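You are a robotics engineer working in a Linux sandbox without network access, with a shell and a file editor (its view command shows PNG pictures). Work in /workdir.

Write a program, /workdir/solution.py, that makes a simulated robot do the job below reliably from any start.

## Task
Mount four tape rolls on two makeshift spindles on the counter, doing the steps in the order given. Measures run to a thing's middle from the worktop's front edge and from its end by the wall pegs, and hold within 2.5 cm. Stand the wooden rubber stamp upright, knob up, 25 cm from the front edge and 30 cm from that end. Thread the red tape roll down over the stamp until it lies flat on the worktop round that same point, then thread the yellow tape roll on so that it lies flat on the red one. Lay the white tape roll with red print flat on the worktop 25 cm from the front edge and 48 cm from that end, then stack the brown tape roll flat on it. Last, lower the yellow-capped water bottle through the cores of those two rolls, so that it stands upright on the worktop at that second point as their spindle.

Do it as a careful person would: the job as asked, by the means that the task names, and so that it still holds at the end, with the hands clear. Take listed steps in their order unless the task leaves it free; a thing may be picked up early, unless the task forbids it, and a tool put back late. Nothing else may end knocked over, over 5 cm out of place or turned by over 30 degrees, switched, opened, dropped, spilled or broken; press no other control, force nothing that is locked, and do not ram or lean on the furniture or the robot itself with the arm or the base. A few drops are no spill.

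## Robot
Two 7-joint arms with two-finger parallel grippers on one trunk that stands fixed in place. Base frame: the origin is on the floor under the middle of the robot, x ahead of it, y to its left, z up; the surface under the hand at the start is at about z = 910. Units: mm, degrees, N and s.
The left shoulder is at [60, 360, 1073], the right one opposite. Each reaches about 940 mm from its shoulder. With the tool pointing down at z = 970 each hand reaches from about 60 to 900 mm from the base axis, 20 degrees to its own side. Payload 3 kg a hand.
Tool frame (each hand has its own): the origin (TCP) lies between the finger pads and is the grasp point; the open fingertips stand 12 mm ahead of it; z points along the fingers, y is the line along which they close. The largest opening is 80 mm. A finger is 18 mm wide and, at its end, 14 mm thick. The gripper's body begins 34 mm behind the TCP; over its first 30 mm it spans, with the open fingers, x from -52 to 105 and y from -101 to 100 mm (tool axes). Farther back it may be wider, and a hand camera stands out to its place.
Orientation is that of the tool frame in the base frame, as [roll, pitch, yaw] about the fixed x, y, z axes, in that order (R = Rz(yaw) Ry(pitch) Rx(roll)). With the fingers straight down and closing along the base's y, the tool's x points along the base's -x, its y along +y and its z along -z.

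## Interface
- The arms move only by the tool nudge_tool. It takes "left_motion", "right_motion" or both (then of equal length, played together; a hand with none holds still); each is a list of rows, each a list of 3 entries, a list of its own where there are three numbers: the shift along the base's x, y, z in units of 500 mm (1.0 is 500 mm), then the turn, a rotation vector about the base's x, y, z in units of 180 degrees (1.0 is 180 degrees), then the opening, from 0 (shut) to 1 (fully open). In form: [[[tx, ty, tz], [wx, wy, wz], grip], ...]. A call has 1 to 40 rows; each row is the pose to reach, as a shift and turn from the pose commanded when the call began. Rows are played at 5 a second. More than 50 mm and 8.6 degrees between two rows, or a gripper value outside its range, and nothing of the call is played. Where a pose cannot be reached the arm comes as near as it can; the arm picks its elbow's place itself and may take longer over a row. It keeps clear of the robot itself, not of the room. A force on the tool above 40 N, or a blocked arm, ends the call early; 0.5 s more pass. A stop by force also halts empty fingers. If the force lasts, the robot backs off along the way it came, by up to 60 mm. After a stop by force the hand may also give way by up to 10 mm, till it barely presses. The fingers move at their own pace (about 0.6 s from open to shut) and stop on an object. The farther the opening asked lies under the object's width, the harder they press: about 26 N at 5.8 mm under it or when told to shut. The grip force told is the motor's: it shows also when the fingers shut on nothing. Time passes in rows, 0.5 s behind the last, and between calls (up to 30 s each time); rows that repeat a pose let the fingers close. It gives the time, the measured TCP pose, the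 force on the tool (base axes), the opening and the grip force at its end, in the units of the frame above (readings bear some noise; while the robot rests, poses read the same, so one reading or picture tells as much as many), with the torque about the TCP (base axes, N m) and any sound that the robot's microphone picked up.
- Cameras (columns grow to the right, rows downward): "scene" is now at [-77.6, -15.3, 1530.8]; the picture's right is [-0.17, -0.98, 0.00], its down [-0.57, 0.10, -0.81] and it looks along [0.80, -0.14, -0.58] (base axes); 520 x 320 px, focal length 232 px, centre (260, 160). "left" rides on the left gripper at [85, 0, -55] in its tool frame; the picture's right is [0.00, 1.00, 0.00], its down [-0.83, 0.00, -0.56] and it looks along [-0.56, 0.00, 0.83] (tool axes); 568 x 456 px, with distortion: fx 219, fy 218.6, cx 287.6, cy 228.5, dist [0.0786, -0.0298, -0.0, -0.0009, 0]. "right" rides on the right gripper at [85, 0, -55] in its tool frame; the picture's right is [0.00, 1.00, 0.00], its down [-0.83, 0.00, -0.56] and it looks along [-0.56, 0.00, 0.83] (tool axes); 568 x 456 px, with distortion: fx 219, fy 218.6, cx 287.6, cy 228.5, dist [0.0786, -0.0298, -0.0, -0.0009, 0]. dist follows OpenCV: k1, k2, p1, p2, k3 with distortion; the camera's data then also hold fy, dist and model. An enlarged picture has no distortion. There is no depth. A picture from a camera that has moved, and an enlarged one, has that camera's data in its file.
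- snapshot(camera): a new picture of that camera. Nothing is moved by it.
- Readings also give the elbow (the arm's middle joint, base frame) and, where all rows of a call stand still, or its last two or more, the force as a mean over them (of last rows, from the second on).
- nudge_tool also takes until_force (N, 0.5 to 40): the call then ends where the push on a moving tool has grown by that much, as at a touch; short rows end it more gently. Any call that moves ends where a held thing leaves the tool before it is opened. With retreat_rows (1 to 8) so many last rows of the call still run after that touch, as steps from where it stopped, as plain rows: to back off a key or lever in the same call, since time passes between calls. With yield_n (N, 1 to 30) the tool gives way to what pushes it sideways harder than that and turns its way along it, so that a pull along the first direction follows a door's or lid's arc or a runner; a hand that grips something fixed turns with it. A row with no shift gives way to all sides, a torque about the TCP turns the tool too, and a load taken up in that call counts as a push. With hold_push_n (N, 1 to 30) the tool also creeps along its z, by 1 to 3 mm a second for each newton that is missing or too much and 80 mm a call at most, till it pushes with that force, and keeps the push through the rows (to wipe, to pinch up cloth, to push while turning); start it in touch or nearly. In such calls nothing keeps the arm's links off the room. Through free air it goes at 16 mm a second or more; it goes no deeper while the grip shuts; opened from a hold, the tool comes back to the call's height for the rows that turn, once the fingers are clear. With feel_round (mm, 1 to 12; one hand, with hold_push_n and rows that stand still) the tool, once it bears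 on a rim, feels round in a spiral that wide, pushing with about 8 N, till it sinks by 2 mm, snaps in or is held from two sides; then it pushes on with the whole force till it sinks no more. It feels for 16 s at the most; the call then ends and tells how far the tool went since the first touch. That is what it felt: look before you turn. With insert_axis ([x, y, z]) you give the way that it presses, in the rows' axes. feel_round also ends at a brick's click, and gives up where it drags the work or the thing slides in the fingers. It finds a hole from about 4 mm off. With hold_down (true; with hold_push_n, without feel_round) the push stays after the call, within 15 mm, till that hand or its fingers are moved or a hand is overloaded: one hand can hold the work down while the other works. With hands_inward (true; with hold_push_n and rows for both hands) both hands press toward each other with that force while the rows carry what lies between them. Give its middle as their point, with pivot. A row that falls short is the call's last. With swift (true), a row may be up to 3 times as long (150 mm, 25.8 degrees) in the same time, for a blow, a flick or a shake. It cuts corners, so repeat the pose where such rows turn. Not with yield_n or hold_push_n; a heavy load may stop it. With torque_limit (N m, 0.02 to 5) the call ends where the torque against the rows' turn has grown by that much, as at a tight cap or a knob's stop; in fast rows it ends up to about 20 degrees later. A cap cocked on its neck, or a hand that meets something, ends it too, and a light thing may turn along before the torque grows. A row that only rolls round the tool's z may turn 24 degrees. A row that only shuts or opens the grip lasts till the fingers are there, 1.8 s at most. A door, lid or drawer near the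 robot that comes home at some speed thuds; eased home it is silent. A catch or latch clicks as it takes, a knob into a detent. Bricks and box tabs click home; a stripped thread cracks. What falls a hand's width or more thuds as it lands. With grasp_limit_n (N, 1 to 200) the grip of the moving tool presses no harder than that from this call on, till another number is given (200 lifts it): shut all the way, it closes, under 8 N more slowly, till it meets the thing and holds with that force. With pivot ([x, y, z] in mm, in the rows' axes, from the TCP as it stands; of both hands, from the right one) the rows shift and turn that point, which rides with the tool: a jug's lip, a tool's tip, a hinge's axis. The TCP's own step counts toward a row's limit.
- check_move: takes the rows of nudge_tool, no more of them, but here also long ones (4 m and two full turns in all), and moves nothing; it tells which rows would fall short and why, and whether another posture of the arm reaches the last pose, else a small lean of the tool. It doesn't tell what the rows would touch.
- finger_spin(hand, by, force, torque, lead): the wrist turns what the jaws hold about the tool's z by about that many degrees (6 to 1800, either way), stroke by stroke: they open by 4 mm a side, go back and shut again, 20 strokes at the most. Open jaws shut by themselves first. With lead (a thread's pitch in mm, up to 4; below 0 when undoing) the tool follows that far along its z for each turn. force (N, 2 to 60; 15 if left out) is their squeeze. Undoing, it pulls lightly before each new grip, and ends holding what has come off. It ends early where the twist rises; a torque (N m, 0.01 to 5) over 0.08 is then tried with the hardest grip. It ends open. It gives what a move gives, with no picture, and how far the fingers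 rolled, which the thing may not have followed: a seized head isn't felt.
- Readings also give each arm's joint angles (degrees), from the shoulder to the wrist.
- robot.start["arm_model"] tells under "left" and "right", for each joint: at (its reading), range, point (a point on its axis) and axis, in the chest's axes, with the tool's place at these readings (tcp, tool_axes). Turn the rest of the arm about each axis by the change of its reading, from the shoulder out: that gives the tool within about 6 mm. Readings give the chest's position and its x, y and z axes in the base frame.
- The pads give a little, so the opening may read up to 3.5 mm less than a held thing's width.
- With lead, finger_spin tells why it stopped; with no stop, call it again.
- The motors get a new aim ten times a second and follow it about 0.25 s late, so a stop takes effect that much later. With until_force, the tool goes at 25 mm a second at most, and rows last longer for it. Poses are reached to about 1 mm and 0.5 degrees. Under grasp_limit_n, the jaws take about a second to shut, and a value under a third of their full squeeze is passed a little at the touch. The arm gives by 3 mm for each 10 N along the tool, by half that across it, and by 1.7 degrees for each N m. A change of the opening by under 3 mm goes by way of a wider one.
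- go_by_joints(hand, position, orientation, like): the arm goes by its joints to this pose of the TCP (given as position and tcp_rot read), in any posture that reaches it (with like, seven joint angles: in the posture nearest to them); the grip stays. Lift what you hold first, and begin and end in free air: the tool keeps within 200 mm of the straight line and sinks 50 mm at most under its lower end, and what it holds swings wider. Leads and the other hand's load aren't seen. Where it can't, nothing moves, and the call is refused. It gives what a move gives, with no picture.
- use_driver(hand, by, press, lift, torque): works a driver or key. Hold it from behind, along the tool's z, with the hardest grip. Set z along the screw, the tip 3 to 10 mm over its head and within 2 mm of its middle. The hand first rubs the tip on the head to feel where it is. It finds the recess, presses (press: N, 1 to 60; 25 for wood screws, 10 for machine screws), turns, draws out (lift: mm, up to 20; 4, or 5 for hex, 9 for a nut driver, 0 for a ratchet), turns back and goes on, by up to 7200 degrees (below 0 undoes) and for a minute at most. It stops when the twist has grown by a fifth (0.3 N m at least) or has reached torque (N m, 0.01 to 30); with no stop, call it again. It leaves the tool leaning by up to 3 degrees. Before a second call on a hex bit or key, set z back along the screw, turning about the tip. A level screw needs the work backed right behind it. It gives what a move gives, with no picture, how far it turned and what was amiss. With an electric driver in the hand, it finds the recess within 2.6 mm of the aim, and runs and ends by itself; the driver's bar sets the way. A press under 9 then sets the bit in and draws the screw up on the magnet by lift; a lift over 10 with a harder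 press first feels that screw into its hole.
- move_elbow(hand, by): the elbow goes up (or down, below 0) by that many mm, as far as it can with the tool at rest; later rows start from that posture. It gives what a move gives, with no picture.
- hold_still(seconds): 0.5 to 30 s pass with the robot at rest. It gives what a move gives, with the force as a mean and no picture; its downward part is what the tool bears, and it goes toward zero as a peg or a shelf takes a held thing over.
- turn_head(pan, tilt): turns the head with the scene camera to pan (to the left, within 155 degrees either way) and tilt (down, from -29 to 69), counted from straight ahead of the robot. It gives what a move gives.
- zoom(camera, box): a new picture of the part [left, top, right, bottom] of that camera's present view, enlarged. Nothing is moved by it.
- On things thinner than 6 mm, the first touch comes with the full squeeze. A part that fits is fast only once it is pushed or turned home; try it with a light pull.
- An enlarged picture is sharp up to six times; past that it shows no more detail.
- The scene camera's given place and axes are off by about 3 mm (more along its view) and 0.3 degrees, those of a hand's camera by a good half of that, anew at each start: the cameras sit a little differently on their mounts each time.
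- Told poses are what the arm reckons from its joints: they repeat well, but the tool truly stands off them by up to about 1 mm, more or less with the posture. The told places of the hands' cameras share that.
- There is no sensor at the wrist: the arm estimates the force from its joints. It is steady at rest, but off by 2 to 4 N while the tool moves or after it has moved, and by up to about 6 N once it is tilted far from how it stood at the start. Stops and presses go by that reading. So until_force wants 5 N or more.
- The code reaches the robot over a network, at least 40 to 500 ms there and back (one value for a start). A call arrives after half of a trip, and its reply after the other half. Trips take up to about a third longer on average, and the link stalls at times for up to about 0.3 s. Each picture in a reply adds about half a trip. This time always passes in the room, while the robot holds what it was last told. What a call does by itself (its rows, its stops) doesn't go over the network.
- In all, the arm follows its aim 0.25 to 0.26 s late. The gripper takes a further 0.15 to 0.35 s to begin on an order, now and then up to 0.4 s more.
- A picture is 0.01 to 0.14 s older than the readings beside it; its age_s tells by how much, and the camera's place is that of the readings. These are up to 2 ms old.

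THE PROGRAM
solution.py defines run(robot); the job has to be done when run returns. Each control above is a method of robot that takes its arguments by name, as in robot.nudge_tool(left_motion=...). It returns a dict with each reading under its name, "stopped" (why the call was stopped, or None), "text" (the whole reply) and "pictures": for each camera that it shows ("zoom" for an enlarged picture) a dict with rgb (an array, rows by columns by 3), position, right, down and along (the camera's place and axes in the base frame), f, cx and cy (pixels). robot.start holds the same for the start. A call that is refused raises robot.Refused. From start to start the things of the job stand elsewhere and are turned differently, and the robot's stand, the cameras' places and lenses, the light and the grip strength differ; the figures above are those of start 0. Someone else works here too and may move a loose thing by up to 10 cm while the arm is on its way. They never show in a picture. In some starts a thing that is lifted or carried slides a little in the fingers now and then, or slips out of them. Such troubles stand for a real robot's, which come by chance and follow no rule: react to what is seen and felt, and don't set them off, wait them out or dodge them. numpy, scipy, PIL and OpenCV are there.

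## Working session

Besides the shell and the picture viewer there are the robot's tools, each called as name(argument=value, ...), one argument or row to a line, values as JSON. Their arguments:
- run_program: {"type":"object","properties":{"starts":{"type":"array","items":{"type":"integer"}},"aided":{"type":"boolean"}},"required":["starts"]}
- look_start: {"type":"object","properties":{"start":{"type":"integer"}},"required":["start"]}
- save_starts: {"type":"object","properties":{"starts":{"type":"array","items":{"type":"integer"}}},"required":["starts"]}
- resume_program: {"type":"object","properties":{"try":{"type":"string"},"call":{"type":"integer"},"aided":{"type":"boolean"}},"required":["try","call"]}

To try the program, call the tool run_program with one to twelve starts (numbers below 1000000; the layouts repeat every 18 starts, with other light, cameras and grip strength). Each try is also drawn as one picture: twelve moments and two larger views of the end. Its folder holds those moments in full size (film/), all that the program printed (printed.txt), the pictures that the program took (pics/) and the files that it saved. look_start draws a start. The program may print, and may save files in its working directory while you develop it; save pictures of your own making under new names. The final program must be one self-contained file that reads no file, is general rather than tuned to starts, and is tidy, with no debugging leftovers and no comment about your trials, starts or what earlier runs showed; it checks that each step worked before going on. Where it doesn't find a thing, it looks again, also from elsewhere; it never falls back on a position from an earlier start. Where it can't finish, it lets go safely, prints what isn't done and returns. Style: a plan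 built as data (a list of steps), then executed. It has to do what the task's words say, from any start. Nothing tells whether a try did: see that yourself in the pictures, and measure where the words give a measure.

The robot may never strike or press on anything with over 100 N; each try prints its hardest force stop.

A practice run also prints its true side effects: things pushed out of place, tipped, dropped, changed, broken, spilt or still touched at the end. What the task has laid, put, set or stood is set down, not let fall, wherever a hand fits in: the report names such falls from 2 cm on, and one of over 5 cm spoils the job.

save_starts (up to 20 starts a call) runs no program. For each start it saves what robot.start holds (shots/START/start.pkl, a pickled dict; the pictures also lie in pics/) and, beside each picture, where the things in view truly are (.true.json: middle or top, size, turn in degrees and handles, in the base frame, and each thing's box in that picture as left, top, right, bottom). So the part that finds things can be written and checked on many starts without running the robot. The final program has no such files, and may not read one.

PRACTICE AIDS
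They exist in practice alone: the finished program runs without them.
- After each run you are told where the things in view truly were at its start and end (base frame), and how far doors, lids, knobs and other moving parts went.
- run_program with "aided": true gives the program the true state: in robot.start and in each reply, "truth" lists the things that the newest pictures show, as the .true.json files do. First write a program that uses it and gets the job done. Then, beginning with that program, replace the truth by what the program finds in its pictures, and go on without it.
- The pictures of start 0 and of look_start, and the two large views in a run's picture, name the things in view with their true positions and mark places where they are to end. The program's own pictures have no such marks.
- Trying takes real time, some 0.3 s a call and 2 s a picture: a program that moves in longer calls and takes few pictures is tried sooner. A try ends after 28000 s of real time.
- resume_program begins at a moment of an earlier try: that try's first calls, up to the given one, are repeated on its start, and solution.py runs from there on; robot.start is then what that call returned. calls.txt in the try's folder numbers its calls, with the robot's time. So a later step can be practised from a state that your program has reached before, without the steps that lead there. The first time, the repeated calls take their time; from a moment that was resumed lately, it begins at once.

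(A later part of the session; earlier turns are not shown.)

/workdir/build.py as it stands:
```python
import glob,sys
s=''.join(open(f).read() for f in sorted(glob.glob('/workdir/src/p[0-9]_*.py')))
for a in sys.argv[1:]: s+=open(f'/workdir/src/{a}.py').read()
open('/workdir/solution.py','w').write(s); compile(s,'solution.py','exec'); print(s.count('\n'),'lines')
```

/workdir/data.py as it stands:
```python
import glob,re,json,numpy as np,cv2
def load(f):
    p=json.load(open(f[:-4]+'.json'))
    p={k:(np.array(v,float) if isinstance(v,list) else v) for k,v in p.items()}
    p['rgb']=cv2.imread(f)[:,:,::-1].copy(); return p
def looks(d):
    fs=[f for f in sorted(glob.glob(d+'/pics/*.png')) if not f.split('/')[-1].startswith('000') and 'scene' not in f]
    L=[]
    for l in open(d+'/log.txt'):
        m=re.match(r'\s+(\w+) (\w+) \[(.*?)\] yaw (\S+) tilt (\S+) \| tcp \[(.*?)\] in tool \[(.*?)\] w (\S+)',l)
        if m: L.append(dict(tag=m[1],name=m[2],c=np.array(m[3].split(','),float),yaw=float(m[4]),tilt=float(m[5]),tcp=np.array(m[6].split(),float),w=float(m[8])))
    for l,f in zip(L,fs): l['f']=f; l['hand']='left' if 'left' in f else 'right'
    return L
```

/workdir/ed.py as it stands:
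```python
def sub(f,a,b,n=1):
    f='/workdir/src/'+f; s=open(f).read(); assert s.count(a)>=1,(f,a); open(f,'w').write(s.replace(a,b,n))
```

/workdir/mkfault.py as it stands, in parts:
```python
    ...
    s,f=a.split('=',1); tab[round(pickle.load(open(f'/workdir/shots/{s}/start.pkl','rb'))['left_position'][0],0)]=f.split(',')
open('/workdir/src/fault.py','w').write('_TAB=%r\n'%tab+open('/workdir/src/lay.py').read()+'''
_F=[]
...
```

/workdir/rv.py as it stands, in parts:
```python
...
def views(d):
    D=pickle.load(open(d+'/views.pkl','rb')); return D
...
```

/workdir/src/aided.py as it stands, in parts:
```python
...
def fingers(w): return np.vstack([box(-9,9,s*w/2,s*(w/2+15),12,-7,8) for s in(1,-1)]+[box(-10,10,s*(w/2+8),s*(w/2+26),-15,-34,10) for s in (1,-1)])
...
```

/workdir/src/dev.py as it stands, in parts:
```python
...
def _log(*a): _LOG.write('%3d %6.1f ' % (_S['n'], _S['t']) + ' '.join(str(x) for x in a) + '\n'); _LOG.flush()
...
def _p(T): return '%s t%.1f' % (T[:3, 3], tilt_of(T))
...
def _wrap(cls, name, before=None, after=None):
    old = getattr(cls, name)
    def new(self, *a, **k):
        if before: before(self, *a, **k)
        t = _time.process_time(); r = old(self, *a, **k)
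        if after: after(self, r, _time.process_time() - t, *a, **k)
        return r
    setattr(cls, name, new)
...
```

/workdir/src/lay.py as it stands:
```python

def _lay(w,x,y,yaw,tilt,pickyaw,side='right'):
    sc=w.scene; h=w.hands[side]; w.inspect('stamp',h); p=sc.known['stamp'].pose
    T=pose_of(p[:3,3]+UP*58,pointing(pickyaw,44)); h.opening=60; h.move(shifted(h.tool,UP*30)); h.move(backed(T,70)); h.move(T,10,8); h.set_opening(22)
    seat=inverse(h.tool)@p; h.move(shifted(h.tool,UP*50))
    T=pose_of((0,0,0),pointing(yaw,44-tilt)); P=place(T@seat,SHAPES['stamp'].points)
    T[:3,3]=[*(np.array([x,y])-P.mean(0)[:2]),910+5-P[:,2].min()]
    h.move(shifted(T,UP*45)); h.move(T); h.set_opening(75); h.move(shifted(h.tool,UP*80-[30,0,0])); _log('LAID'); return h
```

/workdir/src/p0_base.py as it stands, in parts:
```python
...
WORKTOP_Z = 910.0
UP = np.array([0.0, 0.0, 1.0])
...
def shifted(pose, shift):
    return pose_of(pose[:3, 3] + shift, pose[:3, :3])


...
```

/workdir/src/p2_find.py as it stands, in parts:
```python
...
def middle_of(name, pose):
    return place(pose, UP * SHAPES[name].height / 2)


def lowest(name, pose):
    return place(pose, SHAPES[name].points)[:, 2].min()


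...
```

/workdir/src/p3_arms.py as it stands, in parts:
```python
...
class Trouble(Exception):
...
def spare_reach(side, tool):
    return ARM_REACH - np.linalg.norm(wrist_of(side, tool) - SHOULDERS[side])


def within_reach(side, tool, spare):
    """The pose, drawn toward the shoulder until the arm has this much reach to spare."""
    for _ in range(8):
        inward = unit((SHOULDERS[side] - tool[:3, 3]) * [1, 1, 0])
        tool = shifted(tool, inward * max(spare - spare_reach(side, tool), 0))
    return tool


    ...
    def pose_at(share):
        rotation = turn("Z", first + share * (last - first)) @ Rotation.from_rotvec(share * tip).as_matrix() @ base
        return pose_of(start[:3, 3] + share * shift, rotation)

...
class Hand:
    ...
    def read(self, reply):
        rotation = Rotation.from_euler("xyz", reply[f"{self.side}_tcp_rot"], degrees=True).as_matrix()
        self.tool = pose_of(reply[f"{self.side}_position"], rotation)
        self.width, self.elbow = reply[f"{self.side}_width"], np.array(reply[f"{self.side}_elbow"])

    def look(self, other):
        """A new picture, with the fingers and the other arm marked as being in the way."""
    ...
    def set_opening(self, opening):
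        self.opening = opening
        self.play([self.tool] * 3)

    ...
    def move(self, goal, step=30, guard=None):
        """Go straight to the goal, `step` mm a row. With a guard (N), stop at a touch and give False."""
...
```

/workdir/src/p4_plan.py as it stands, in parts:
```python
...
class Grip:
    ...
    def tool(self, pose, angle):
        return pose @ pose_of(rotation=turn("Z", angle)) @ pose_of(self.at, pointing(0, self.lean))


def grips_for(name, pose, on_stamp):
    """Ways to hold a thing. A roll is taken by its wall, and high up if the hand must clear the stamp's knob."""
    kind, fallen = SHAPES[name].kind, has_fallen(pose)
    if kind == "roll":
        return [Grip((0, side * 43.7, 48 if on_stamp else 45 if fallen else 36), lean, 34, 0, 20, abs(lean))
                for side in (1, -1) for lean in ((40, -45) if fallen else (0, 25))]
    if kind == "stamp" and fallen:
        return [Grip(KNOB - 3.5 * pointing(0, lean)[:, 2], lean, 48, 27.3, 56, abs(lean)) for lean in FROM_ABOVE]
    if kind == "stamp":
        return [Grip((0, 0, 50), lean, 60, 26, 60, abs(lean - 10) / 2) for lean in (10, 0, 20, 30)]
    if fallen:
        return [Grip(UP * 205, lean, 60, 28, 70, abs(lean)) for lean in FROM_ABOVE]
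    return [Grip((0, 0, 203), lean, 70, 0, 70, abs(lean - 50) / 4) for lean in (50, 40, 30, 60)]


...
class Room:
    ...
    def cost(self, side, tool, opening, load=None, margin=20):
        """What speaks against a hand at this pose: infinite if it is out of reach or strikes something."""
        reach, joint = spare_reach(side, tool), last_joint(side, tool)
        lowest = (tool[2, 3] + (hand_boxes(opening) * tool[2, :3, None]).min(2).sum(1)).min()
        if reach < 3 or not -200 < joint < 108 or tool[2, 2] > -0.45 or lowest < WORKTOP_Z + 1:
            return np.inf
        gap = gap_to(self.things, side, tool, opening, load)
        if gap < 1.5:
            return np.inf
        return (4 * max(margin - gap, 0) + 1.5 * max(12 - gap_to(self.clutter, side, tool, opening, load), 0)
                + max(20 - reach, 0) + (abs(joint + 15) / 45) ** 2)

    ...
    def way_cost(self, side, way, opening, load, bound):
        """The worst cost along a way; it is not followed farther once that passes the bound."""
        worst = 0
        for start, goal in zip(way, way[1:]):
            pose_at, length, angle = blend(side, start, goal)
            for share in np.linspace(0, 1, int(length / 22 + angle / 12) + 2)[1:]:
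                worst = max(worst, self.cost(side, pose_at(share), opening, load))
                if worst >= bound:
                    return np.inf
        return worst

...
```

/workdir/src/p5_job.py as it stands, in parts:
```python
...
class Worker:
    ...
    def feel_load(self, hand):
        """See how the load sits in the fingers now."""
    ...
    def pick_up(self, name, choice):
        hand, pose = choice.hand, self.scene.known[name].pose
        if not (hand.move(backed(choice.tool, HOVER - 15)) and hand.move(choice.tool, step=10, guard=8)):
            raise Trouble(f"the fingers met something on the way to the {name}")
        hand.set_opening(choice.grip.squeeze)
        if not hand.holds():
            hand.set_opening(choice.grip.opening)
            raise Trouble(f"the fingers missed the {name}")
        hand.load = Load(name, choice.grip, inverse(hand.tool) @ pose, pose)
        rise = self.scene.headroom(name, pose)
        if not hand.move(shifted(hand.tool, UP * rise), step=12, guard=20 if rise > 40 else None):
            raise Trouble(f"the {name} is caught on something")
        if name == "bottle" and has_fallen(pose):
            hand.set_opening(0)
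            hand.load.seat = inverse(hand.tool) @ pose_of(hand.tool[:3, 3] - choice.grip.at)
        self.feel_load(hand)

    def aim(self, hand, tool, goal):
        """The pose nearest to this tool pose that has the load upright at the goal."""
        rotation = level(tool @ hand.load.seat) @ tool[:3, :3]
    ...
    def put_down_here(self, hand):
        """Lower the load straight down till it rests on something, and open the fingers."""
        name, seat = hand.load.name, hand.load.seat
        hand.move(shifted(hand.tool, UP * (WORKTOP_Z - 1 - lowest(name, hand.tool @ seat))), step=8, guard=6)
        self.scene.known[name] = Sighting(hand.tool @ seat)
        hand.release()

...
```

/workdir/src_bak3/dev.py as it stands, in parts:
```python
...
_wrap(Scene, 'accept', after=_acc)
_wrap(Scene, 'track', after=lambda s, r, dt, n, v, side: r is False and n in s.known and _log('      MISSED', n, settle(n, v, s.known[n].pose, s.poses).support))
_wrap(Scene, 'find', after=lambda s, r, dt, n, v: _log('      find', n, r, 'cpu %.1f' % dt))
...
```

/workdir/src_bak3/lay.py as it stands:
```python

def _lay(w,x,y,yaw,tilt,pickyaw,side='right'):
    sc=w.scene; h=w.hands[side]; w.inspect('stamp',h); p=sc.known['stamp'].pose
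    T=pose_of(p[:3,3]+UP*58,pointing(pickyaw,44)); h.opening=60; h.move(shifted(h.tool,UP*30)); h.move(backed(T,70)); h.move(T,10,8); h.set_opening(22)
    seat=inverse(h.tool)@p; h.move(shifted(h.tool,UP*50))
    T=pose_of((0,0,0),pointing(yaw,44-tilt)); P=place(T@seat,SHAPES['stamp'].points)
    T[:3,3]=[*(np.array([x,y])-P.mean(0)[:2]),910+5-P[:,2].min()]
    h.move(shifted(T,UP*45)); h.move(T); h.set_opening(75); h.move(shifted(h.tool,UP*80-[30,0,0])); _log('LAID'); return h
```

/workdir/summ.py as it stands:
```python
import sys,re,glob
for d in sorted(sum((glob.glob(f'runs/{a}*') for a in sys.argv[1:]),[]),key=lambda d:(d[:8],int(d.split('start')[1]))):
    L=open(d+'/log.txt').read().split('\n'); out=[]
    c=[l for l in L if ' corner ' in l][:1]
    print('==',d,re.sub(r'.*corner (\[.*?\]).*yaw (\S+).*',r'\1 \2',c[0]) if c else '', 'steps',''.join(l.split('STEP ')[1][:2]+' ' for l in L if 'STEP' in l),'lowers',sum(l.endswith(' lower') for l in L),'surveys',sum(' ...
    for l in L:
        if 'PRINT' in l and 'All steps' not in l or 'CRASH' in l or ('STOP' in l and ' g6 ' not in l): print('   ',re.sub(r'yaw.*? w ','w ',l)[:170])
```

run_program(
  starts=[2,4,6,5,7,3,8],
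  aided=true,
)

```text
start 2: the program ran to its end; ended at 221 s after 110 calls; force stops 0; side effects: stamp tipped; stamp on the floor; stamp was dropped, not set down; picture: runs/023_start2/film.png
truly, at the start (base frame, mm): rubber stamp middle [619.0, -4.0, 949.0], turned -180.0 degrees; service counter worktop top [788.0, -750.0, 910.0], turned -90.0 degrees; tape roll middle [590.0, 192.0, 935.0], turned 15.0 degrees; tape roll middle [740.0, 206.0, 935.0], turned -108.0 degrees; tape roll middle [625.0, -209.0, 935.0], turned -7.0 degrees; tape roll middle [780.0, -281.0, 935.0], turned 180.0 degrees; water bottle middle [853.0, -158.0, 1016.0], turned 48.0 degrees; lid middle [853.0, -158.0, 1120.0], turned 48.0 degrees; kitchen scale tare button middle [842.0, 11.0, 929.0], slid to -0.0 (shut 0.0, open 2.0); kitchen scale middle [928.0, 66.0, 919.0], turned -90.0 degrees; top left service counter drawer middle [725.0, 21.0, 778.0], slid to 0.0 (shut 0.0, open 475.0)
truly, at the end (base frame, mm): rubber stamp middle [65.0, -445.0, 16.0], turned 101.0 degrees; service counter worktop top [788.0, -750.0, 910.0], turned -90.0 degrees; tape roll middle [590.0, 192.0, 935.0], turned 15.0 degrees; tape roll middle [740.0, 206.0, 935.0], turned -108.0 degrees; tape roll middle [625.0, -209.0, 935.0], turned -7.0 degrees; tape roll middle [780.0, -281.0, 935.0], turned 180.0 degrees; water bottle middle [853.0, -158.0, 1016.0], turned 48.0 degrees; microfibre cloth middle [629.0, -702.0, 913.0], its own corners [[501.0, -561.0, 913.0], [488.0, -820.0, 913.0], [750.0, -837.0, 913.0], [763.0, -577.0, 913.0]], 100% lying open; lid middle [853.0, -158.0, 1120.0], turned 48.0 degrees
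truly, parts that move: kitchen scale tare button slides from 0 (shut) to 2 (open) mm: -0 at the start, -0 to -0 on the way, -0 at the end; top left service counter drawer slides from 0 (shut) to 475 (open) mm: 0 at the start, 0 to 0 on the way, 0 at the end; second socket switch turns from -7 (shut) to 7 (open) degrees: 7 at the start, 7 to 7 on the way, 7 at the end; second left service counter drawer slides from 0 (shut) to 475 (open) mm: 0 at the start, 0 to 0 on the way, 0 at the end; socket switch turns from -7 (shut) to 7 (open) degrees: -7 at the start, -7 to -7 on the way, -7 at the end
Trouble: the right arm fell short of its aim.
Trouble: the stamp is not to be seen.
Trouble: the stamp is not to be seen.
Trouble: the stamp is not to be seen.
Trouble: the stamp is not to be seen.
Not done: stand the rubber stamp upright on the first point; thread the red roll down over the stamp; thread the yellow roll on to the red one; lay the white roll on the second point; stack the brown roll on the white one; lower the bottle through both cores.

start 4: the program ran to its end; ended at 286 s after 137 calls; force stops 0; side effects: none; picture: runs/023_start4/film.png
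truly, at the start (base frame, mm): rubber stamp middle [567.0, -78.0, 949.0], turned -180.0 degrees; service counter worktop top [788.0, -750.0, 910.0], turned -90.0 degrees; tape roll middle [637.0, 230.0, 935.0], turned -46.0 degrees; tape roll middle [786.0, 216.0, 935.0], turned 106.0 degrees; tape roll middle [658.0, -295.0, 935.0], turned -47.0 degrees; tape roll middle [827.0, -359.0, 935.0], turned -104.0 degrees; water bottle middle [863.0, -233.0, 1016.0], turned -96.0 degrees; lid middle [863.0, -233.0, 1120.0], turned -96.0 degrees
truly, at the end (base frame, mm): rubber stamp middle [729.0, 49.0, 949.0], turned 118.0 degrees; service counter worktop top [788.0, -750.0, 910.0], turned -90.0 degrees; tape roll middle [637.0, 230.0, 935.0], turned -46.0 degrees; tape roll middle [786.0, 216.0, 935.0], turned 106.0 degrees; tape roll middle [658.0, -295.0, 935.0], turned -47.0 degrees; tape roll middle [827.0, -359.0, 935.0], turned -104.0 degrees; water bottle middle [863.0, -233.0, 1016.0], turned -96.0 degrees; lid middle [863.0, -233.0, 1120.0], turned -96.0 degrees; microfibre cloth middle [629.0, -702.0, 913.0], its own corners [[501.0, -561.0, 913.0], [488.0, -820.0, 913.0], [750.0, -837.0, 913.0], [763.0, -577.0, 913.0]], 100% lying open
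truly, parts that move: kitchen scale tare button slides from 0 (shut) to 2 (open) mm: -0 at the start, -0 to -0 on the way, -0 at the end; second socket switch turns from -7 (shut) to 7 (open) degrees: 7 at the start, 7 to 7 on the way, 7 at the end; top left service counter drawer slides from 0 (shut) to 475 (open) mm: 0 at the start, 0 to 0 on the way, 0 at the end; second left service counter drawer slides from 0 (shut) to 475 (open) mm: 0 at the start, 0 to 0 on the way, 0 at the end
Trouble: FAULT laid.
Trouble: no hand can get at the stamp.
Trouble: the stamp slipped from the fingers.
Not done: thread the red roll down over the stamp; thread the yellow roll on to the red one; lay the white roll on the second point; stack the brown roll on the white one; lower the bottle through both cores.

start 6: the program ran to its end; ended at 154 s after 78 calls; force stops 0; side effects: none; picture: runs/023_start6/film.png
truly, at the start (base frame, mm): rubber stamp middle [524.0, -45.0, 949.0], turned 180.0 degrees; service counter worktop top [788.0, -700.0, 910.0], turned -90.0 degrees; tape roll middle [600.0, 181.0, 935.0], turned 180.0 degrees; tape roll middle [789.0, 231.0, 935.0], turned -23.0 degrees; tape roll middle [624.0, -237.0, 935.0], turned -155.0 degrees; tape roll middle [780.0, -307.0, 935.0], turned 180.0 degrees; water bottle middle [852.0, -191.0, 1016.0], turned -119.0 degrees; lid middle [852.0, -191.0, 1120.0], turned -119.0 degrees
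truly, at the end (base frame, mm): rubber stamp middle [729.0, 103.0, 949.0], turned -9.0 degrees; service counter worktop top [788.0, -700.0, 910.0], turned -90.0 degrees; tape roll middle [600.0, 181.0, 935.0], turned 180.0 degrees; tape roll middle [789.0, 231.0, 935.0], turned -23.0 degrees; tape roll middle [624.0, -237.0, 935.0], turned -155.0 degrees; tape roll middle [780.0, -307.0, 935.0], turned 180.0 degrees; water bottle middle [852.0, -191.0, 1016.0], turned -119.0 degrees; microfibre cloth middle [629.0, -652.0, 913.0], its own corners [[500.0, -511.0, 913.0], [487.0, -771.0, 913.0], [750.0, -787.0, 913.0], [763.0, -527.0, 913.0]], 100% lying open; lid middle [852.0, -191.0, 1120.0], turned -119.0 degrees
truly, parts that move: kitchen scale tare button slides from 0 (shut) to 2 (open) mm: -0 at the start, -0 to -0 on the way, -0 at the end; top left service counter drawer slides from 0 (shut) to 475 (open) mm: 0 at the start, 0 to 0 on the way, 0 at the end; second left service counter drawer slides from 0 (shut) to 475 (open) mm: 0 at the start, 0 to 0 on the way, 0 at the end; third left service counter drawer slides from 0 (shut) to 475 (open) mm: 0 at the start, 0 to 0 on the way, 0 at the end
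Trouble: FAULT laid.
Not done: thread the red roll down over the stamp; thread the yellow roll on to the red one; lay the white roll on the second point; stack the brown roll on the white one; lower the bottle through both cores.

start 5: the program crashed; ended at 78 s after 57 calls; force stops 0; side effects: stock yellow is still touched; picture: runs/023_start5/film.png
truly, at the start (base frame, mm): rubber stamp middle [571.0, 20.0, 949.0], turned -180.0 degrees; service counter worktop top [788.0, -800.0, 910.0], turned -90.0 degrees; tape roll middle [607.0, 194.0, 935.0], turned -95.0 degrees; tape roll middle [787.0, 183.0, 935.0], turned 176.0 degrees; tape roll middle [610.0, -326.0, 935.0], turned -95.0 degrees; tape roll middle [773.0, -373.0, 935.0], turned -164.0 degrees; water bottle middle [834.0, -209.0, 1016.0], turned -170.0 degrees; lid middle [834.0, -209.0, 1120.0], turned -170.0 degrees
truly, at the end (base frame, mm): rubber stamp middle [728.0, 0.0, 949.0], turned 178.0 degrees; service counter worktop top [788.0, -800.0, 910.0], turned -90.0 degrees; tape roll middle [726.0, -3.0, 935.0], turned -110.0 degrees; tape roll middle [726.0, -3.0, 1026.0], turned 169.0 degrees; tape roll middle [610.0, -326.0, 935.0], turned -95.0 degrees; tape roll middle [773.0, -373.0, 935.0], turned -164.0 degrees; water bottle middle [834.0, -209.0, 1016.0], turned -170.0 degrees; kitchen scale tare button middle [842.0, -54.0, 929.0], slid to -0.0 (shut 0.0, open 2.0); lid middle [834.0, -209.0, 1120.0], turned -170.0 degrees; top left service counter drawer middle [725.0, -29.0, 778.0], slid to 0.0 (shut 0.0, open 475.0); kitchen scale middle [928.0, 1.0, 919.0], turned -90.0 degrees; pen pot middle [978.0, -219.0, 959.0], turned -90.0 degrees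; second left service counter drawer middle [725.0, -29.0, 634.0], slid to 0.0 (shut 0.0, open 475.0)
truly, parts that move: kitchen scale tare button slides from 0 (shut) to 2 (open) mm: -0 at the start, -0 to -0 on the way, -0 at the end; socket switch turns from -7 (shut) to 7 (open) degrees: -7 at the start, -7 to -7 on the way, -7 at the end; second socket switch turns from -7 (shut) to 7 (open) degrees: 7 at the start, 7 to 7 on the way, 7 at the end; top left service counter drawer slides from 0 (shut) to 475 (open) mm: 0 at the start, 0 to 0 on the way, 0 at the end; second left service counter drawer slides from 0 (shut) to 475 (open) mm: 0 at the start, 0 to 0 on the way, 0 at the end
Traceback (most recent call last):
  File "solution.py", line 1495, in run
    _log('FAULTS',_F); _run2(robot)
                       ~~~~~^^^^^^^
  File "solution.py", line 1473, in run
    try: _run(_R(robot))
         ~~~~^^^^^^^^^^^
  File "solution.py", line 1408, in run
    execute(worker)
    ~~~~~~~^^^^^^^^
  File "solution.py", line 1528, in execute
    try: _ex(w)
         ~~~^^^
  File "solution.py", line 1398, in execute
    worker.carry_out(step)
    ~~~~~~~~~~~~~~~~^^^^^^
  File "solution.py", line 1524, in _carry
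    return _co(self,step)
  File "solution.py", line 1449, in new
    t = _time.process_time(); r = old(self, *a, **k)
                                  ~~~^^^^^^^^^^^^^^^
  File "solution.py", line 1358, in carry_out
    if step.height and scene.track(step.centre_on, view, hand.side, enough=0.25) is False:
                       ~~~~~~~~~~~^^^^^^^^^^^^^^^^^^^^^^^^^^^^^^^^^^^^^^^^^^^^^^
  File "solution.py", line 1450, in new
    if after: after(self, r, _time.process_time() - t, *a, **k)
              ~~~~~^^^^^^^^^^^^^^^^^^^^^^^^^^^^^^^^^^^^^^^^^^^^
TypeError: <lambda>() got an unexpected keyword argument 'enough'

start 7: the program crashed; ended at 88 s after 61 calls; force stops 0; side effects: stock yellow is still touched; picture: runs/023_start7/film.png
truly, at the start (base frame, mm): rubber stamp middle [646.0, -92.0, 949.0], turned -180.0 degrees; service counter worktop top [788.0, -750.0, 910.0], turned -90.0 degrees; tape roll middle [601.0, 170.0, 935.0], turned -175.0 degrees; tape roll middle [750.0, 166.0, 935.0], turned 180.0 degrees; tape roll middle [570.0, -264.0, 935.0], turned 38.0 degrees; tape roll middle [746.0, -334.0, 935.0], turned 87.0 degrees; water bottle middle [875.0, -173.0, 1016.0], turned 150.0 degrees; lid middle [875.0, -173.0, 1120.0], turned 150.0 degrees
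truly, at the end (base frame, mm): rubber stamp middle [728.0, 52.0, 949.0], turned -171.0 degrees; service counter worktop top [788.0, -750.0, 910.0], turned -90.0 degrees; tape roll middle [726.0, 50.0, 935.0], turned 175.0 degrees; tape roll middle [725.0, 50.0, 1025.0], turned -163.0 degrees; tape roll middle [570.0, -264.0, 935.0], turned 38.0 degrees; tape roll middle [746.0, -334.0, 935.0], turned 87.0 degrees; water bottle middle [875.0, -173.0, 1016.0], turned 150.0 degrees; kitchen scale tare button middle [842.0, -59.0, 929.0], slid to -0.0 (shut 0.0, open 2.0); kitchen scale middle [928.0, -4.0, 919.0], turned -90.0 degrees; top left service counter drawer middle [725.0, 21.0, 778.0], slid to 0.0 (shut 0.0, open 475.0); lid middle [875.0, -173.0, 1120.0], turned 150.0 degrees; pen pot middle [978.0, -224.0, 959.0], turned -90.0 degrees; second left service counter drawer middle [725.0, 21.0, 634.0], slid to 0.0 (shut 0.0, open 475.0); microfibre cloth middle [629.0, -702.0, 913.0], its own corners [[501.0, -561.0, 913.0], [488.0, -820.0, 913.0], [750.0, -837.0, 913.0], [763.0, -577.0, 913.0]], 100% lying open
truly, parts that move: kitchen scale tare button slides from 0 (shut) to 2 (open) mm: -0 at the start, -0 to -0 on the way, -0 at the end; second socket switch turns from -7 (shut) to 7 (open) degrees: 7 at the start, 7 to 7 on the way, 7 at the end; top left service counter drawer slides from 0 (shut) to 475 (open) mm: 0 at the start, 0 to 0 on the way, 0 at the end; second left service counter drawer slides from 0 (shut) to 475 (open) mm: 0 at the start, 0 to 0 on the way, 0 at the end
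Traceback (most recent call last):
  File "solution.py", line 1495, in run
    _log('FAULTS',_F); _run2(robot)
                       ~~~~~^^^^^^^
  File "solution.py", line 1473, in run
    try: _run(_R(robot))
         ~~~~^^^^^^^^^^^
  File "solution.py", line 1408, in run
    execute(worker)
    ~~~~~~~^^^^^^^^
  File "solution.py", line 1528, in execute
    try: _ex(w)
         ~~~^^^
  File "solution.py", line 1398, in execute
    worker.carry_out(step)
    ~~~~~~~~~~~~~~~~^^^^^^
  File "solution.py", line 1524, in _carry
    return _co(self,step)
  File "solution.py", line 1449, in new
    t = _time.process_time(); r = old(self, *a, **k)
                                  ~~~^^^^^^^^^^^^^^^
  File "solution.py", line 1358, in carry_out
    if step.height and scene.track(step.centre_on, view, hand.side, enough=0.25) is False:
                       ~~~~~~~~~~~^^^^^^^^^^^^^^^^^^^^^^^^^^^^^^^^^^^^^^^^^^^^^^
  File "solution.py", line 1450, in new
    if after: after(self, r, _time.process_time() - t, *a, **k)
              ~~~~~^^^^^^^^^^^^^^^^^^^^^^^^^^^^^^^^^^^^^^^^^^^^
TypeError: <lambda>() got an unexpected keyword argument 'enough'

start 3: the program crashed; ended at 111 s after 61 calls; force stops 0; side effects: stock yellow is still touched; picture: runs/023_start3/film.png
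truly, at the start (base frame, mm): rubber stamp middle [704.0, -161.0, 949.0], turned -180.0 degrees; service counter worktop top [788.0, -800.0, 910.0], turned -90.0 degrees; tape roll middle [669.0, 146.0, 935.0], turned 137.0 degrees; tape roll middle [803.0, 150.0, 935.0], turned 180.0 degrees; tape roll middle [695.0, -333.0, 935.0], turned -22.0 degrees; tape roll middle [833.0, -367.0, 935.0], turned 180.0 degrees; water bottle middle [861.0, -268.0, 1016.0], turned 3.0 degrees; lid middle [861.0, -268.0, 1120.0], turned 3.0 degrees; kitchen scale tare button middle [895.0, -75.0, 929.0], slid to -0.0 (shut 0.0, open 2.0); top left service counter drawer middle [725.0, -29.0, 778.0], slid to 0.0 (shut 0.0, open 475.0); kitchen scale middle [981.0, -20.0, 919.0], turned -90.0 degrees
truly, at the end (base frame, mm): rubber stamp middle [729.0, 1.0, 949.0], turned -169.0 degrees; service counter worktop top [788.0, -800.0, 910.0], turned -90.0 degrees; tape roll middle [727.0, -2.0, 935.0], turned 133.0 degrees; tape roll middle [727.0, -1.0, 1027.0], turned -170.0 degrees; tape roll middle [695.0, -333.0, 935.0], turned -22.0 degrees; tape roll middle [833.0, -367.0, 935.0], turned 180.0 degrees; water bottle middle [861.0, -268.0, 1016.0], turned 3.0 degrees; kitchen scale tare button middle [895.0, -75.0, 929.0], slid to -0.0 (shut 0.0, open 2.0); top left service counter drawer middle [725.0, -29.0, 778.0], slid to 0.0 (shut 0.0, open 475.0); lid middle [861.0, -268.0, 1120.0], turned 3.0 degrees; kitchen scale middle [981.0, -20.0, 919.0], turned -90.0 degrees; second left service counter drawer middle [725.0, -29.0, 634.0], slid to 0.0 (shut 0.0, open 475.0); pen pot middle [1031.0, -240.0, 959.0], turned -90.0 degrees
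truly, parts that move: kitchen scale tare button slides from 0 (shut) to 2 (open) mm: -0 at the start, -0 to -0 on the way, -0 at the end; top left service counter drawer slides from 0 (shut) to 475 (open) mm: 0 at the start, 0 to 0 on the way, 0 at the end; socket switch turns from -7 (shut) to 7 (open) degrees: -7 at the start, -7 to -7 on the way, -7 at the end; second socket switch turns from -7 (shut) to 7 (open) degrees: 7 at the start, 7 to 7 on the way, 7 at the end; second left service counter drawer slides from 0 (shut) to 475 (open) mm: 0 at the start, 0 to 0 on the way, 0 at the end
Traceback (most recent call last):
  File "solution.py", line 1495, in run
    _log('FAULTS',_F); _run2(robot)
                       ~~~~~^^^^^^^
  File "solution.py", line 1473, in run
    try: _run(_R(robot))
         ~~~~^^^^^^^^^^^
  File "solution.py", line 1408, in run
    execute(worker)
    ~~~~~~~^^^^^^^^
  File "solution.py", line 1528, in execute
    try: _ex(w)
         ~~~^^^
  File "solution.py", line 1398, in execute
    worker.carry_out(step)
    ~~~~~~~~~~~~~~~~^^^^^^
  File "solution.py", line 1524, in _carry
    return _co(self,step)
  File "solution.py", line 1449, in new
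    t = _time.process_time(); r = old(self, *a, **k)
                                  ~~~^^^^^^^^^^^^^^^
  File "solution.py", line 1358, in carry_out
    if step.height and scene.track(step.centre_on, view, hand.side, enough=0.25) is False:
                       ~~~~~~~~~~~^^^^^^^^^^^^^^^^^^^^^^^^^^^^^^^^^^^^^^^^^^^^^^
  File "solution.py", line 1450, in new
    if after: after(self, r, _time.process_time() - t, *a, **k)
              ~~~~~^^^^^^^^^^^^^^^^^^^^^^^^^^^^^^^^^^^^^^^^^^^^
TypeError: <lambda>() got an unexpected keyword argument 'enough'

start 8: the program crashed; ended at 157 s after 92 calls; force stops 0; side effects: stock yellow is still touched; picture: runs/023_start8/film.png
truly, at the start (base frame, mm): rubber stamp middle [561.0, -193.0, 949.0], turned -180.0 degrees; service counter worktop top [838.0, -800.0, 910.0], turned -90.0 degrees; tape roll middle [643.0, 119.0, 935.0], turned 34.0 degrees; tape roll middle [833.0, 167.0, 935.0], turned 130.0 degrees; tape roll middle [650.0, -313.0, 935.0], turned 180.0 degrees; tape roll middle [804.0, -344.0, 935.0], turned -91.0 degrees; water bottle middle [922.0, -227.0, 1016.0], turned 6.0 degrees; lid middle [922.0, -227.0, 1120.0], turned 6.0 degrees
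truly, at the end (base frame, mm): rubber stamp middle [779.0, 0.0, 949.0], turned -172.0 degrees; service counter worktop top [838.0, -800.0, 910.0], turned -90.0 degrees; tape roll middle [776.0, -1.0, 935.0], turned -34.0 degrees; tape roll middle [776.0, 0.0, 1027.0], turned 76.0 degrees; tape roll middle [650.0, -313.0, 935.0], turned 180.0 degrees; tape roll middle [804.0, -344.0, 935.0], turned -91.0 degrees; water bottle middle [922.0, -227.0, 1016.0], turned 6.0 degrees; kitchen scale tare button middle [923.0, -75.0, 929.0], slid to -0.0 (shut 0.0, open 2.0); top left service counter drawer middle [775.0, -29.0, 778.0], slid to 0.0 (shut 0.0, open 475.0); kitchen scale middle [1009.0, -20.0, 919.0], turned -90.0 degrees; lid middle [922.0, -227.0, 1120.0], turned 6.0 degrees; second left service counter drawer middle [775.0, -29.0, 634.0], slid to 0.0 (shut 0.0, open 475.0); pen pot middle [1059.0, -240.0, 959.0], turned -90.0 degrees
truly, parts that move: top left service counter drawer slides from 0 (shut) to 475 (open) mm: 0 at the start, 0 to 0 on the way, 0 at the end; kitchen scale tare button slides from 0 (shut) to 2 (open) mm: -0 at the start, -0 to -0 on the way, -0 at the end; second left service counter drawer slides from 0 (shut) to 475 (open) mm: 0 at the start, 0 to 0 on the way, 0 at the end
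Trouble: the hand has no room to set the yellow down.
Traceback (most recent call last):
  File "solution.py", line 1495, in run
    _log('FAULTS',_F); _run2(robot)
                       ~~~~~^^^^^^^
  File "solution.py", line 1473, in run
    try: _run(_R(robot))
         ~~~~^^^^^^^^^^^
  File "solution.py", line 1408, in run
    execute(worker)
    ~~~~~~~^^^^^^^^
  File "solution.py", line 1528, in execute
    try: _ex(w)
         ~~~^^^
  File "solution.py", line 1398, in execute
    worker.carry_out(step)
    ~~~~~~~~~~~~~~~~^^^^^^
  File "solution.py", line 1524, in _carry
    return _co(self,step)
  File "solution.py", line 1449, in new
    t = _time.process_time(); r = old(self, *a, **k)
                                  ~~~^^^^^^^^^^^^^^^
  File "solution.py", line 1358, in carry_out
    if step.height and scene.track(step.centre_on, view, hand.side, enough=0.25) is False:
                       ~~~~~~~~~~~^^^^^^^^^^^^^^^^^^^^^^^^^^^^^^^^^^^^^^^^^^^^^^
  File "solution.py", line 1450, in new
    if after: after(self, r, _time.process_time() - t, *a, **k)
              ~~~~~^^^^^^^^^^^^^^^^^^^^^^^^^^^^^^^^^^^^^^^^^^^^
TypeError: <lambda>() got an unexpected keyword argument 'enough'
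```

```bash
cd /workdir; python3 summ.py 023
```

```text
== runs/023_start2 [477.3 349.6 910. ] 0.2 steps st st st st  lowers 0 surveys 5 missed ['32stamp', '32stamp', '43stamp', '43stamp', '43stamp', '43stamp', '43stamp', '43stamp']
     19   38.5 PRINT Trouble: the right arm fell short of its aim.
     43   82.2 PRINT Trouble: the stamp is not to be seen.
     65  125.8 PRINT Trouble: the stamp is not to be seen.
     87  169.9 PRINT Trouble: the stamp is not to be seen.
    109  213.3 PRINT Trouble: the stamp is not to be seen.
    110  221.1 PRINT Not done: stand the rubber stamp upright on the first point; thread the red roll down over the stamp; thread the yellow roll on to the red one; lay the w
== runs/023_start3 [478.4 300.7 910. ] -0.4 steps st re ye  lowers 2 surveys 1 missed []
     61  109.2 CRASH Traceback (most recent call last):
== runs/023_start4 [479. 350. 910.] -0.2 steps st st st st st  lowers 1 surveys 6 missed ['35stamp', '35stamp', '35stamp', '35stamp', '35stamp', '37stamp', '94stamp', '94stamp', '94stamp', '94stamp']
     22   45.4 PRINT Trouble: FAULT laid.
     37   75.5 PRINT Trouble: no hand can get at the stamp.
     56  113.2    mv r 4 [650.2 -73.3 960.2] w 27.0 gf 0.0 F [-0.5, -0.7, -0.9] g STOP stopped in row 4 (right hand): the held thing left the tool; the commanded pose is now 
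     57  114.8 PRINT Trouble: the stamp slipped from the fingers.
    137  285.9 PRINT Not done: thread the red roll down over the stamp; thread the yellow roll on to the red one; lay the white roll on the second point; stack the brown roll
== runs/023_start5 [478.9 298.3 910. ] 0.0 steps st re ye  lowers 2 surveys 1 missed []
     57   77.5 CRASH Traceback (most recent call last):
== runs/023_start6 [478. 400. 910.] 0.2 steps st st  lowers 1 surveys 3 missed ['36stamp', '36stamp', '36stamp', '36stamp']
     23   48.0 PRINT Trouble: FAULT laid.
     78  154.4 PRINT Not done: thread the red roll down over the stamp; thread the yellow roll on to the red one; lay the white roll on the second point; stack the brown roll
== runs/023_start7 [477. 350. 910.] 0.0 steps st re ye  lowers 2 surveys 1 missed []
     61   87.6 CRASH Traceback (most recent call last):
== runs/023_start8 [526.9 298.2 910. ] 0.4 steps st re ye ye  lowers 3 surveys 2 missed ['41brown', '91brown']
     57   99.0 PRINT Trouble: the hand has no room to set the yellow down.
     92  155.4 CRASH Traceback (most recent call last):
```

```bash
cd /workdir; sed -i "s/after=lambda s, r, dt, n, v, side: r is False/after=lambda s, r, dt, n, v, side, **k: r is False/" src/dev.py; awk '$1>=50 && $1<=57' runs/023_start4/log.txt | grep -E "mv|saw st|grip" | cut -c1-170; awk '$1>=70 && $1<=112' runs/023_start4/log.txt | grep -E " saw stamp|held|grip|PRINT|put_aside|SURVEY" | cut -c1-150; python3 rv.py runs/023_start4 52
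```

```text
 50   98.1   grip stamp right [-3.   0.  62.2] 60 cost 132.7 cpu 0.1
 51  105.2    mv r 28 [ 676.  -117.4  974.6] yaw -60 lean 48 q7 44/78 rch 94 w 47.8 gf 0.1 F [-1.5, -1.9, -0.3] g  
 52  105.2       saw stamp [619.6 -20.9 944. ] t108.0 sup 0.99 seen 1.00 err 0.7 ERR [0.3 1.  0. ] truetilt 108
 53  106.5    mv r 2 [ 670.8 -108.3  964.1] yaw -60 lean 48 q7 44/78 rch 98 w 47.8 gf 0.0 F [-1.0, -0.9, 0.1] g  
 54  109.5    mv r 7 [650.  -73.4 927.9] yaw -60 lean 48 q7 43/78 rch 113 w 47.8 gf 0.1 F [-1.3, -1.8, -1.3] g8  
 55  111.2    mv r 3 [649.9 -73.2 927.7] yaw -60 lean 48 q7 43/78 rch 114 w 30.2 gf 13.4 F [-1.3, -1.7, -1.2] g  
 56  113.2    mv r 4 [650.2 -73.3 960.2] yaw -60 lean 48 q7 45/80 rch 112 w 27.0 gf 0.0 F [-0.5, -0.7, -0.9] g STOP stopped in row 4 (right hand): the held thing left the
 57  114.8    mv r 3 [650.1 -73.3 960.2] yaw -60 lean 48 q7 45/80 rch 113 w 55.9 gf 0.0 F [-0.9, -0.8, -0.6] g  
 70  139.5       saw stamp [624.2 -29.3 944. ] t108.0 sup 0.97 seen 1.00 err 2.2 ERR [-0.3 -0.5 -0. ] truetilt 108
 70  139.5       saw stamp [624.6 -26.9 944. ] t108.0 sup 0.89 seen 1.00 err 2.0 ERR [ 0.2  2.  -0. ] truetilt 108
 70  139.5   grip stamp right [-3.   0.  62.2] 60 cost 132.7 cpu 0.1
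 72  146.6       saw stamp [623.9 -28.5 944. ] t108.0 sup 0.98 seen 1.00 err 0.7 ERR [-0.3  0.5 -0. ] truetilt 108
 77  154.1       held stamp tcp in thing [-2.1  0.1 61.2] [624.7 -28.7 975.7] t107.0 sup 0.95 ERR [ 0.3 -0.   0.3] truetilt 108
 77  154.1  put_aside
 82  173.2 SURVEY
 94  196.0       saw stamp [529.5  44.  943.9] t108.0 sup 0.91 seen 1.00 err 1.7 ERR [-0.8 -0.1 -0.2] truetilt 108
 94  196.0   grip stamp right [-3.   0.  62.2] 60 cost 131.8 cpu 0.1
 96  205.6       saw stamp [529.2  44.9 944. ] t108.0 sup 1.00 seen 1.00 err 0.7 ERR [-0.8  0.9 -0.1] truetilt 108
101  213.0       held stamp tcp in thing [-1.7  0.5 60.3] [529.6  43.5 976.2] t107.2 sup 0.93 ERR [-0.  -0.5 -0.3] truetilt 109
101  213.0  put_aside
106  232.1 SURVEY
```

View /workdir/pics/o.png

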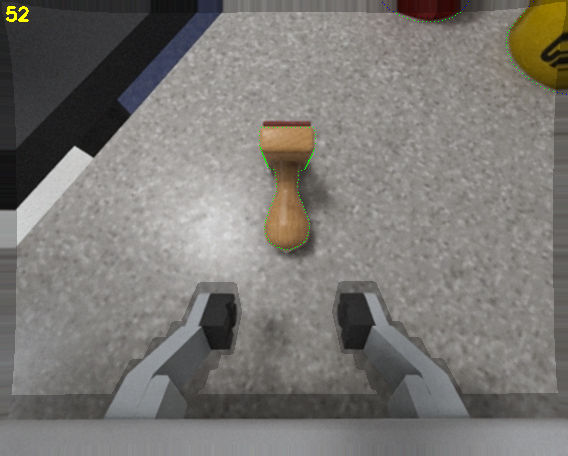

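```bash
cd /workdir; awk '($1>=76 && $1<=82) || ($1>=101 && $1<=106)' runs/023_start4/log.txt | grep -E "mv|route" | cut -c1-170; python3 - <<'E'
import pickle,numpy as np
V=pickle.load(open('/workdir/runs/023_start4/views.pkl','rb'))['views']
E
```

```text
 76  154.1    mv r 4 [654.3 -79.9 959.8] yaw -60 lean 48 q7 45/79 rch 110 w 30.2 gf 13.4 F [-2.3, -1.2, -0.9] g  
 78  161.8    mv r 29 [602.4 -39.5 985.3] yaw 37 lean 5 q7 -25/-7 rch 176 w 30.0 gf 15.7 F [-0.4, 0.7, 0.5] g  
 79  167.5    mv r 25 [ 556.5   -3.7 1007.8] yaw 120 lean 50 q7 -129/-91 rch 179 w 30.0 gf 16.2 F [-1.6, -2.0, -0.5] g  
 80  169.7    mv r 6 [556.5  -4.3 975.1] yaw 120 lean 50 q7 -132/-94 rch 182 w 30.0 gf 15.2 F [-2.2, -2.0, 1.2] g6  
 81  171.3    mv r 3 [556.4  -4.1 974. ] yaw 120 lean 50 q7 -132/-94 rch 182 w 55.9 gf 0.1 F [-2.0, -1.6, -0.3] g  
 82  173.2    mv r 6 [ 583.5  -49.7 1019.4] yaw 120 lean 50 q7 -131/-94 rch 165 w 55.9 gf 0.0 F [-1.6, -0.7, 0.1] g  
102  220.6    mv r 29 [556.3  34.5 984.4] yaw 35 lean 4 q7 -11/3 rch 171 w 30.2 gf 13.7 F [-1.0, 0.2, -0.1] g  
103  226.5    mv r 26 [ 556.6   70.6 1007. ] yaw 120 lean 50 q7 -124/-87 rch 151 w 30.2 gf 13.3 F [-2.1, -1.0, -0.3] g  
104  228.6    mv r 6 [557.1  70.5 975.6] yaw 120 lean 50 q7 -126/-89 rch 153 w 30.2 gf 13.2 F [-1.6, -1.7, 3.2] g6  
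105  230.3    mv r 3 [556.5  70.6 974.1] yaw 120 lean 50 q7 -127/-89 rch 154 w 56.4 gf 0.1 F [-1.2, -2.1, -0.2] g  
106  232.1    mv r 6 [ 583.6   24.4 1019.3] yaw 120 lean 50 q7 -126/-89 rch 143 w 56.4 gf 0.1 F [-0.9, -1.6, 0.1] g  
```

```bash
cd /workdir; cat >> src/dev.py <<'E'
E
cat > src/dbg.py <<'E'

def _tr(): return [(t['centre'],t['tilt'],t['yaw']) for t in _S['truth'] if 'stamp' in t['name']]
_pd=Worker.put_down_here
def _pdh(w,h):
    w.look(h); p=h.tool@h.load.seat; _log('BEFORE',_p(p),middle_of('stamp',p),_tr())
    rel=h.release
    def r2():
        w.look(h); _log('DOWN',_tr()); x=rel(); w.look(h); _log('OPEN',_tr()); del h.release; return x
    h.release=r2; _pd(w,h)
Worker.put_down_here=_pdh
_wrap(Worker,'withdraw',after=lambda w,r,dt,h:(w.look(h),_log('BACK',_tr())))
E
python3 mkfault.py 4=lay:620:-20:-60:68:0:right,until:red 6=lay:650:20:150:60:10:right,until:red; python3 build.py dev fault dbg
```

```text
1540 lines
```

run_program(
  starts=[4],
  aided=true,
)

```text
start 4: the program ran to its end; ended at 192 s after 100 calls; force stops 0; side effects: none; picture: runs/024_start4/film.png
truly, at the start (base frame, mm): rubber stamp middle [567.0, -78.0, 949.0], turned -180.0 degrees; service counter worktop top [788.0, -750.0, 910.0], turned -90.0 degrees; tape roll middle [637.0, 230.0, 935.0], turned -46.0 degrees; tape roll middle [786.0, 216.0, 935.0], turned 106.0 degrees; tape roll middle [658.0, -295.0, 935.0], turned -47.0 degrees; tape roll middle [827.0, -359.0, 935.0], turned -104.0 degrees; water bottle middle [863.0, -233.0, 1016.0], turned -96.0 degrees; lid middle [863.0, -233.0, 1120.0], turned -96.0 degrees
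truly, at the end (base frame, mm): rubber stamp middle [731.0, 50.0, 949.0], turned -60.0 degrees; service counter worktop top [788.0, -750.0, 910.0], turned -90.0 degrees; tape roll middle [637.0, 230.0, 935.0], turned -46.0 degrees; tape roll middle [786.0, 216.0, 935.0], turned 106.0 degrees; tape roll middle [658.0, -295.0, 935.0], turned -47.0 degrees; tape roll middle [827.0, -359.0, 935.0], turned -104.0 degrees; water bottle middle [863.0, -233.0, 1016.0], turned -96.0 degrees; lid middle [863.0, -233.0, 1120.0], turned -96.0 degrees; microfibre cloth middle [629.0, -702.0, 913.0], its own corners [[501.0, -561.0, 913.0], [488.0, -820.0, 913.0], [750.0, -837.0, 913.0], [763.0, -577.0, 913.0]], 100% lying open
truly, parts that move: kitchen scale tare button slides from 0 (shut) to 2 (open) mm: -0 at the start, -0 to -0 on the way, -0 at the end; second socket switch turns from -7 (shut) to 7 (open) degrees: 7 at the start, 7 to 7 on the way, 7 at the end; socket switch turns from -7 (shut) to 7 (open) degrees: -7 at the start, -7 to -7 on the way, -7 at the end; top left service counter drawer slides from 0 (shut) to 475 (open) mm: 0 at the start, 0 to 0 on the way, 0 at the end; second left service counter drawer slides from 0 (shut) to 475 (open) mm: 0 at the start, 0 to 0 on the way, 0 at the end
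Trouble: FAULT laid.
Trouble: no hand can get at the stamp.
Trouble: the stamp slipped from the fingers.
Not done: thread the red roll down over the stamp; thread the yellow roll on to the red one; lay the white roll on the second point; stack the brown roll on the white one; lower the bottle through both cores.
```

```bash
cd /workdir; grep -E "BEFORE|DOWN|OPEN|BACK|held| saw stamp|PRINT" runs/024_start4/log.txt | cut -c1-150
```

```text
 11   16.0       saw stamp [566.6 -77.2 909.9] t0.0 sup 0.95 seen 1.00 err 1.6 ERR [-0.4  0.8 -0.1] truetilt 0
 13   23.0       saw stamp [566.9 -77.4 909.8] t0.0 sup 0.99 seen 1.00 err 0.9 ERR [-0.1  0.5 -0.2] truetilt 0
 22   44.9 PRINT Trouble: FAULT laid.
 24   46.7 BACK [([641.0, -55.0, 932.0], 108, -61.0)]
 36   68.7       saw stamp [632.5 -43.8 910. ] t0.0 sup 0.68 seen 1.00 err 2.1 ERR [-8.5 11.2 17. ] truetilt 108
 38   75.7       saw stamp [623.6 -21.6 944. ] t108.0 sup 1.00 seen 1.00 err 0.9 ERR [ 0.5  1.  -0.1] truetilt 108
 38   75.7 PRINT Trouble: no hand can get at the stamp.
 40   78.3 BACK [([641.0, -55.0, 932.0], 108, -61.0)]
 54  105.7       saw stamp [622.7 -22.  944. ] t108.0 sup 0.98 seen 1.00 err 0.7 ERR [ 0.1  0.8 -0.1] truetilt 108
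 59  113.1       held stamp tcp in thing [-1.6  0.  61.3] [623.1 -22.7 976.9] t107.4 sup 0.96 ERR [ 0.2 -0.2  0.3] truetilt 108
 62  126.4 BEFORE [560.2 -10.8 947.6] t9.0 [557.5  -5.3 985.8] [([558.0, -6.0, 986.0], 10, -60.0)]
 63  128.8    mv r 6 [557.   -3.2 978.4] yaw 120 lean 50 q7 -132/-93 rch 182 w 27.8 gf 0.0 F [-1.3, -1.2, -0.1] g6 STOP stopped in row 6 (right hand):
 64  128.8 DOWN [([564.0, -16.0, 949.0], 0, -49.0)]
 66  130.7 OPEN [([564.0, -16.0, 949.0], 0, -49.0)]
 66  130.7 PRINT Trouble: the stamp slipped from the fingers.
 68  132.8 BACK [([564.0, -16.0, 949.0], 0, -49.0)]
 81  158.0       saw stamp [564.  -16.1 909.9] t0.0 sup 0.89 seen 1.00 err 1.8 ERR [-0.  -0.1 -0.1] truetilt 0
 83  164.7       saw stamp [563.7 -16.7 910. ] t0.0 sup 0.84 seen 1.00 err 0.8 ERR [-0.3 -0.7 -0. ] truetilt 0
 88  172.8       held stamp tcp in thing [ 0.2 -0.  50.2] [564.4 -16.4 942.8] t0.0 sup 0.55 ERR [-0.6  0.6  0.8] truetilt 0
 90  175.7       held stamp tcp in thing [-1.  -3.4 49.1] [725.4  48.9 942.7] t1.4 sup 0.79 ERR [-3.5 -1.3  1.7] truetilt 0
 97  184.8 BACK [([731.0, 50.0, 949.0], 0, -60.0)]
 98  184.8       saw stamp [730.6  50.4 910.1] t0.0 sup 0.85 seen 1.00 err 0.8 ERR [-0.4  0.5  0.1] truetilt 0
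100  191.7 PRINT Not done: thread the red roll down over the stamp; thread the yellow roll on to the red one; lay the white roll on the second point; 
```

```bash
cd /workdir; python3 - <<'E'
from ed import sub
sub('p5_job.py','''        name, seat = hand.load.name, hand.load.seat
        hand.move(shifted(hand.tool, UP * (WORKTOP_Z - 1 - lowest(name, hand.tool @ seat))), step=8, guard=6)
''','''        self.feel_load(hand)
        name, seat = hand.load.name, hand.load.seat
        hand.move(shifted(hand.tool, UP * (WORKTOP_Z + 3 - lowest(name, hand.tool @ seat))), step=8, guard=6)
''')
sub('p5_job.py','''"""Lower the load straight down till it rests on something, and open the fingers."""''','''"""Lower the load straight down to the worktop, or on to what is under it, and open the fingers."""''')
sub('p4_plan.py','''                worst = max(worst, self.cost(side, pose_at(share), opening, load))
''','''                tool = pose_at(share)
                drag = 4 * max(WORKTOP_Z + 20 - lowest(load.name, tool @ load.seat), 0) if load else 0
                worst = max(worst, self.cost(side, tool, opening, load) + drag)
''')
sub('p4_plan.py','''        lowest = (tool[2, 3] +''','''        bottom = (tool[2, 3] +''')
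sub('p4_plan.py','''or lowest < WORKTOP_Z + 1:''','''or bottom < WORKTOP_Z + 1:''')
sub('p4_plan.py','48, 27.3, 56','48, 27, 56')
s=open('src/lay.py').read()
s=s.replace("    h.move(shifted(T,UP*45)); h.move(T); h.set_opening(75);","""    for _ in range(20):
        if min(spare_reach(side,shifted(T,UP*45)),spare_reach(side,T))<8: T=shifted(T,[-8,0,0])
    h.move(shifted(T,UP*45)); h.move(T); h.set_opening(75);""").replace("h.move(shifted(h.tool,UP*80-[30,0,0]))","h.move(within_reach(side,shifted(h.tool,UP*80-[30,0,0]),8))")
open('src/lay.py','w').write(s)
E
python3 mkfault.py 2=lay:745:50:20:52:75:right,until:red 4=lay:700:-20:-20:62:0:right,until:red 6=lay:650:20:150:60:10:right,until:red 5=drop:brown:0.7:70:0,until:bottle 7=drop:white:0.3:25:55,fool:bottle:-70:-60 3=drop:bottle:0.3:114:0 8=fool2:brown:white:35:-30; python3 build.py dev fault dbg
```

```text
1545 lines
```

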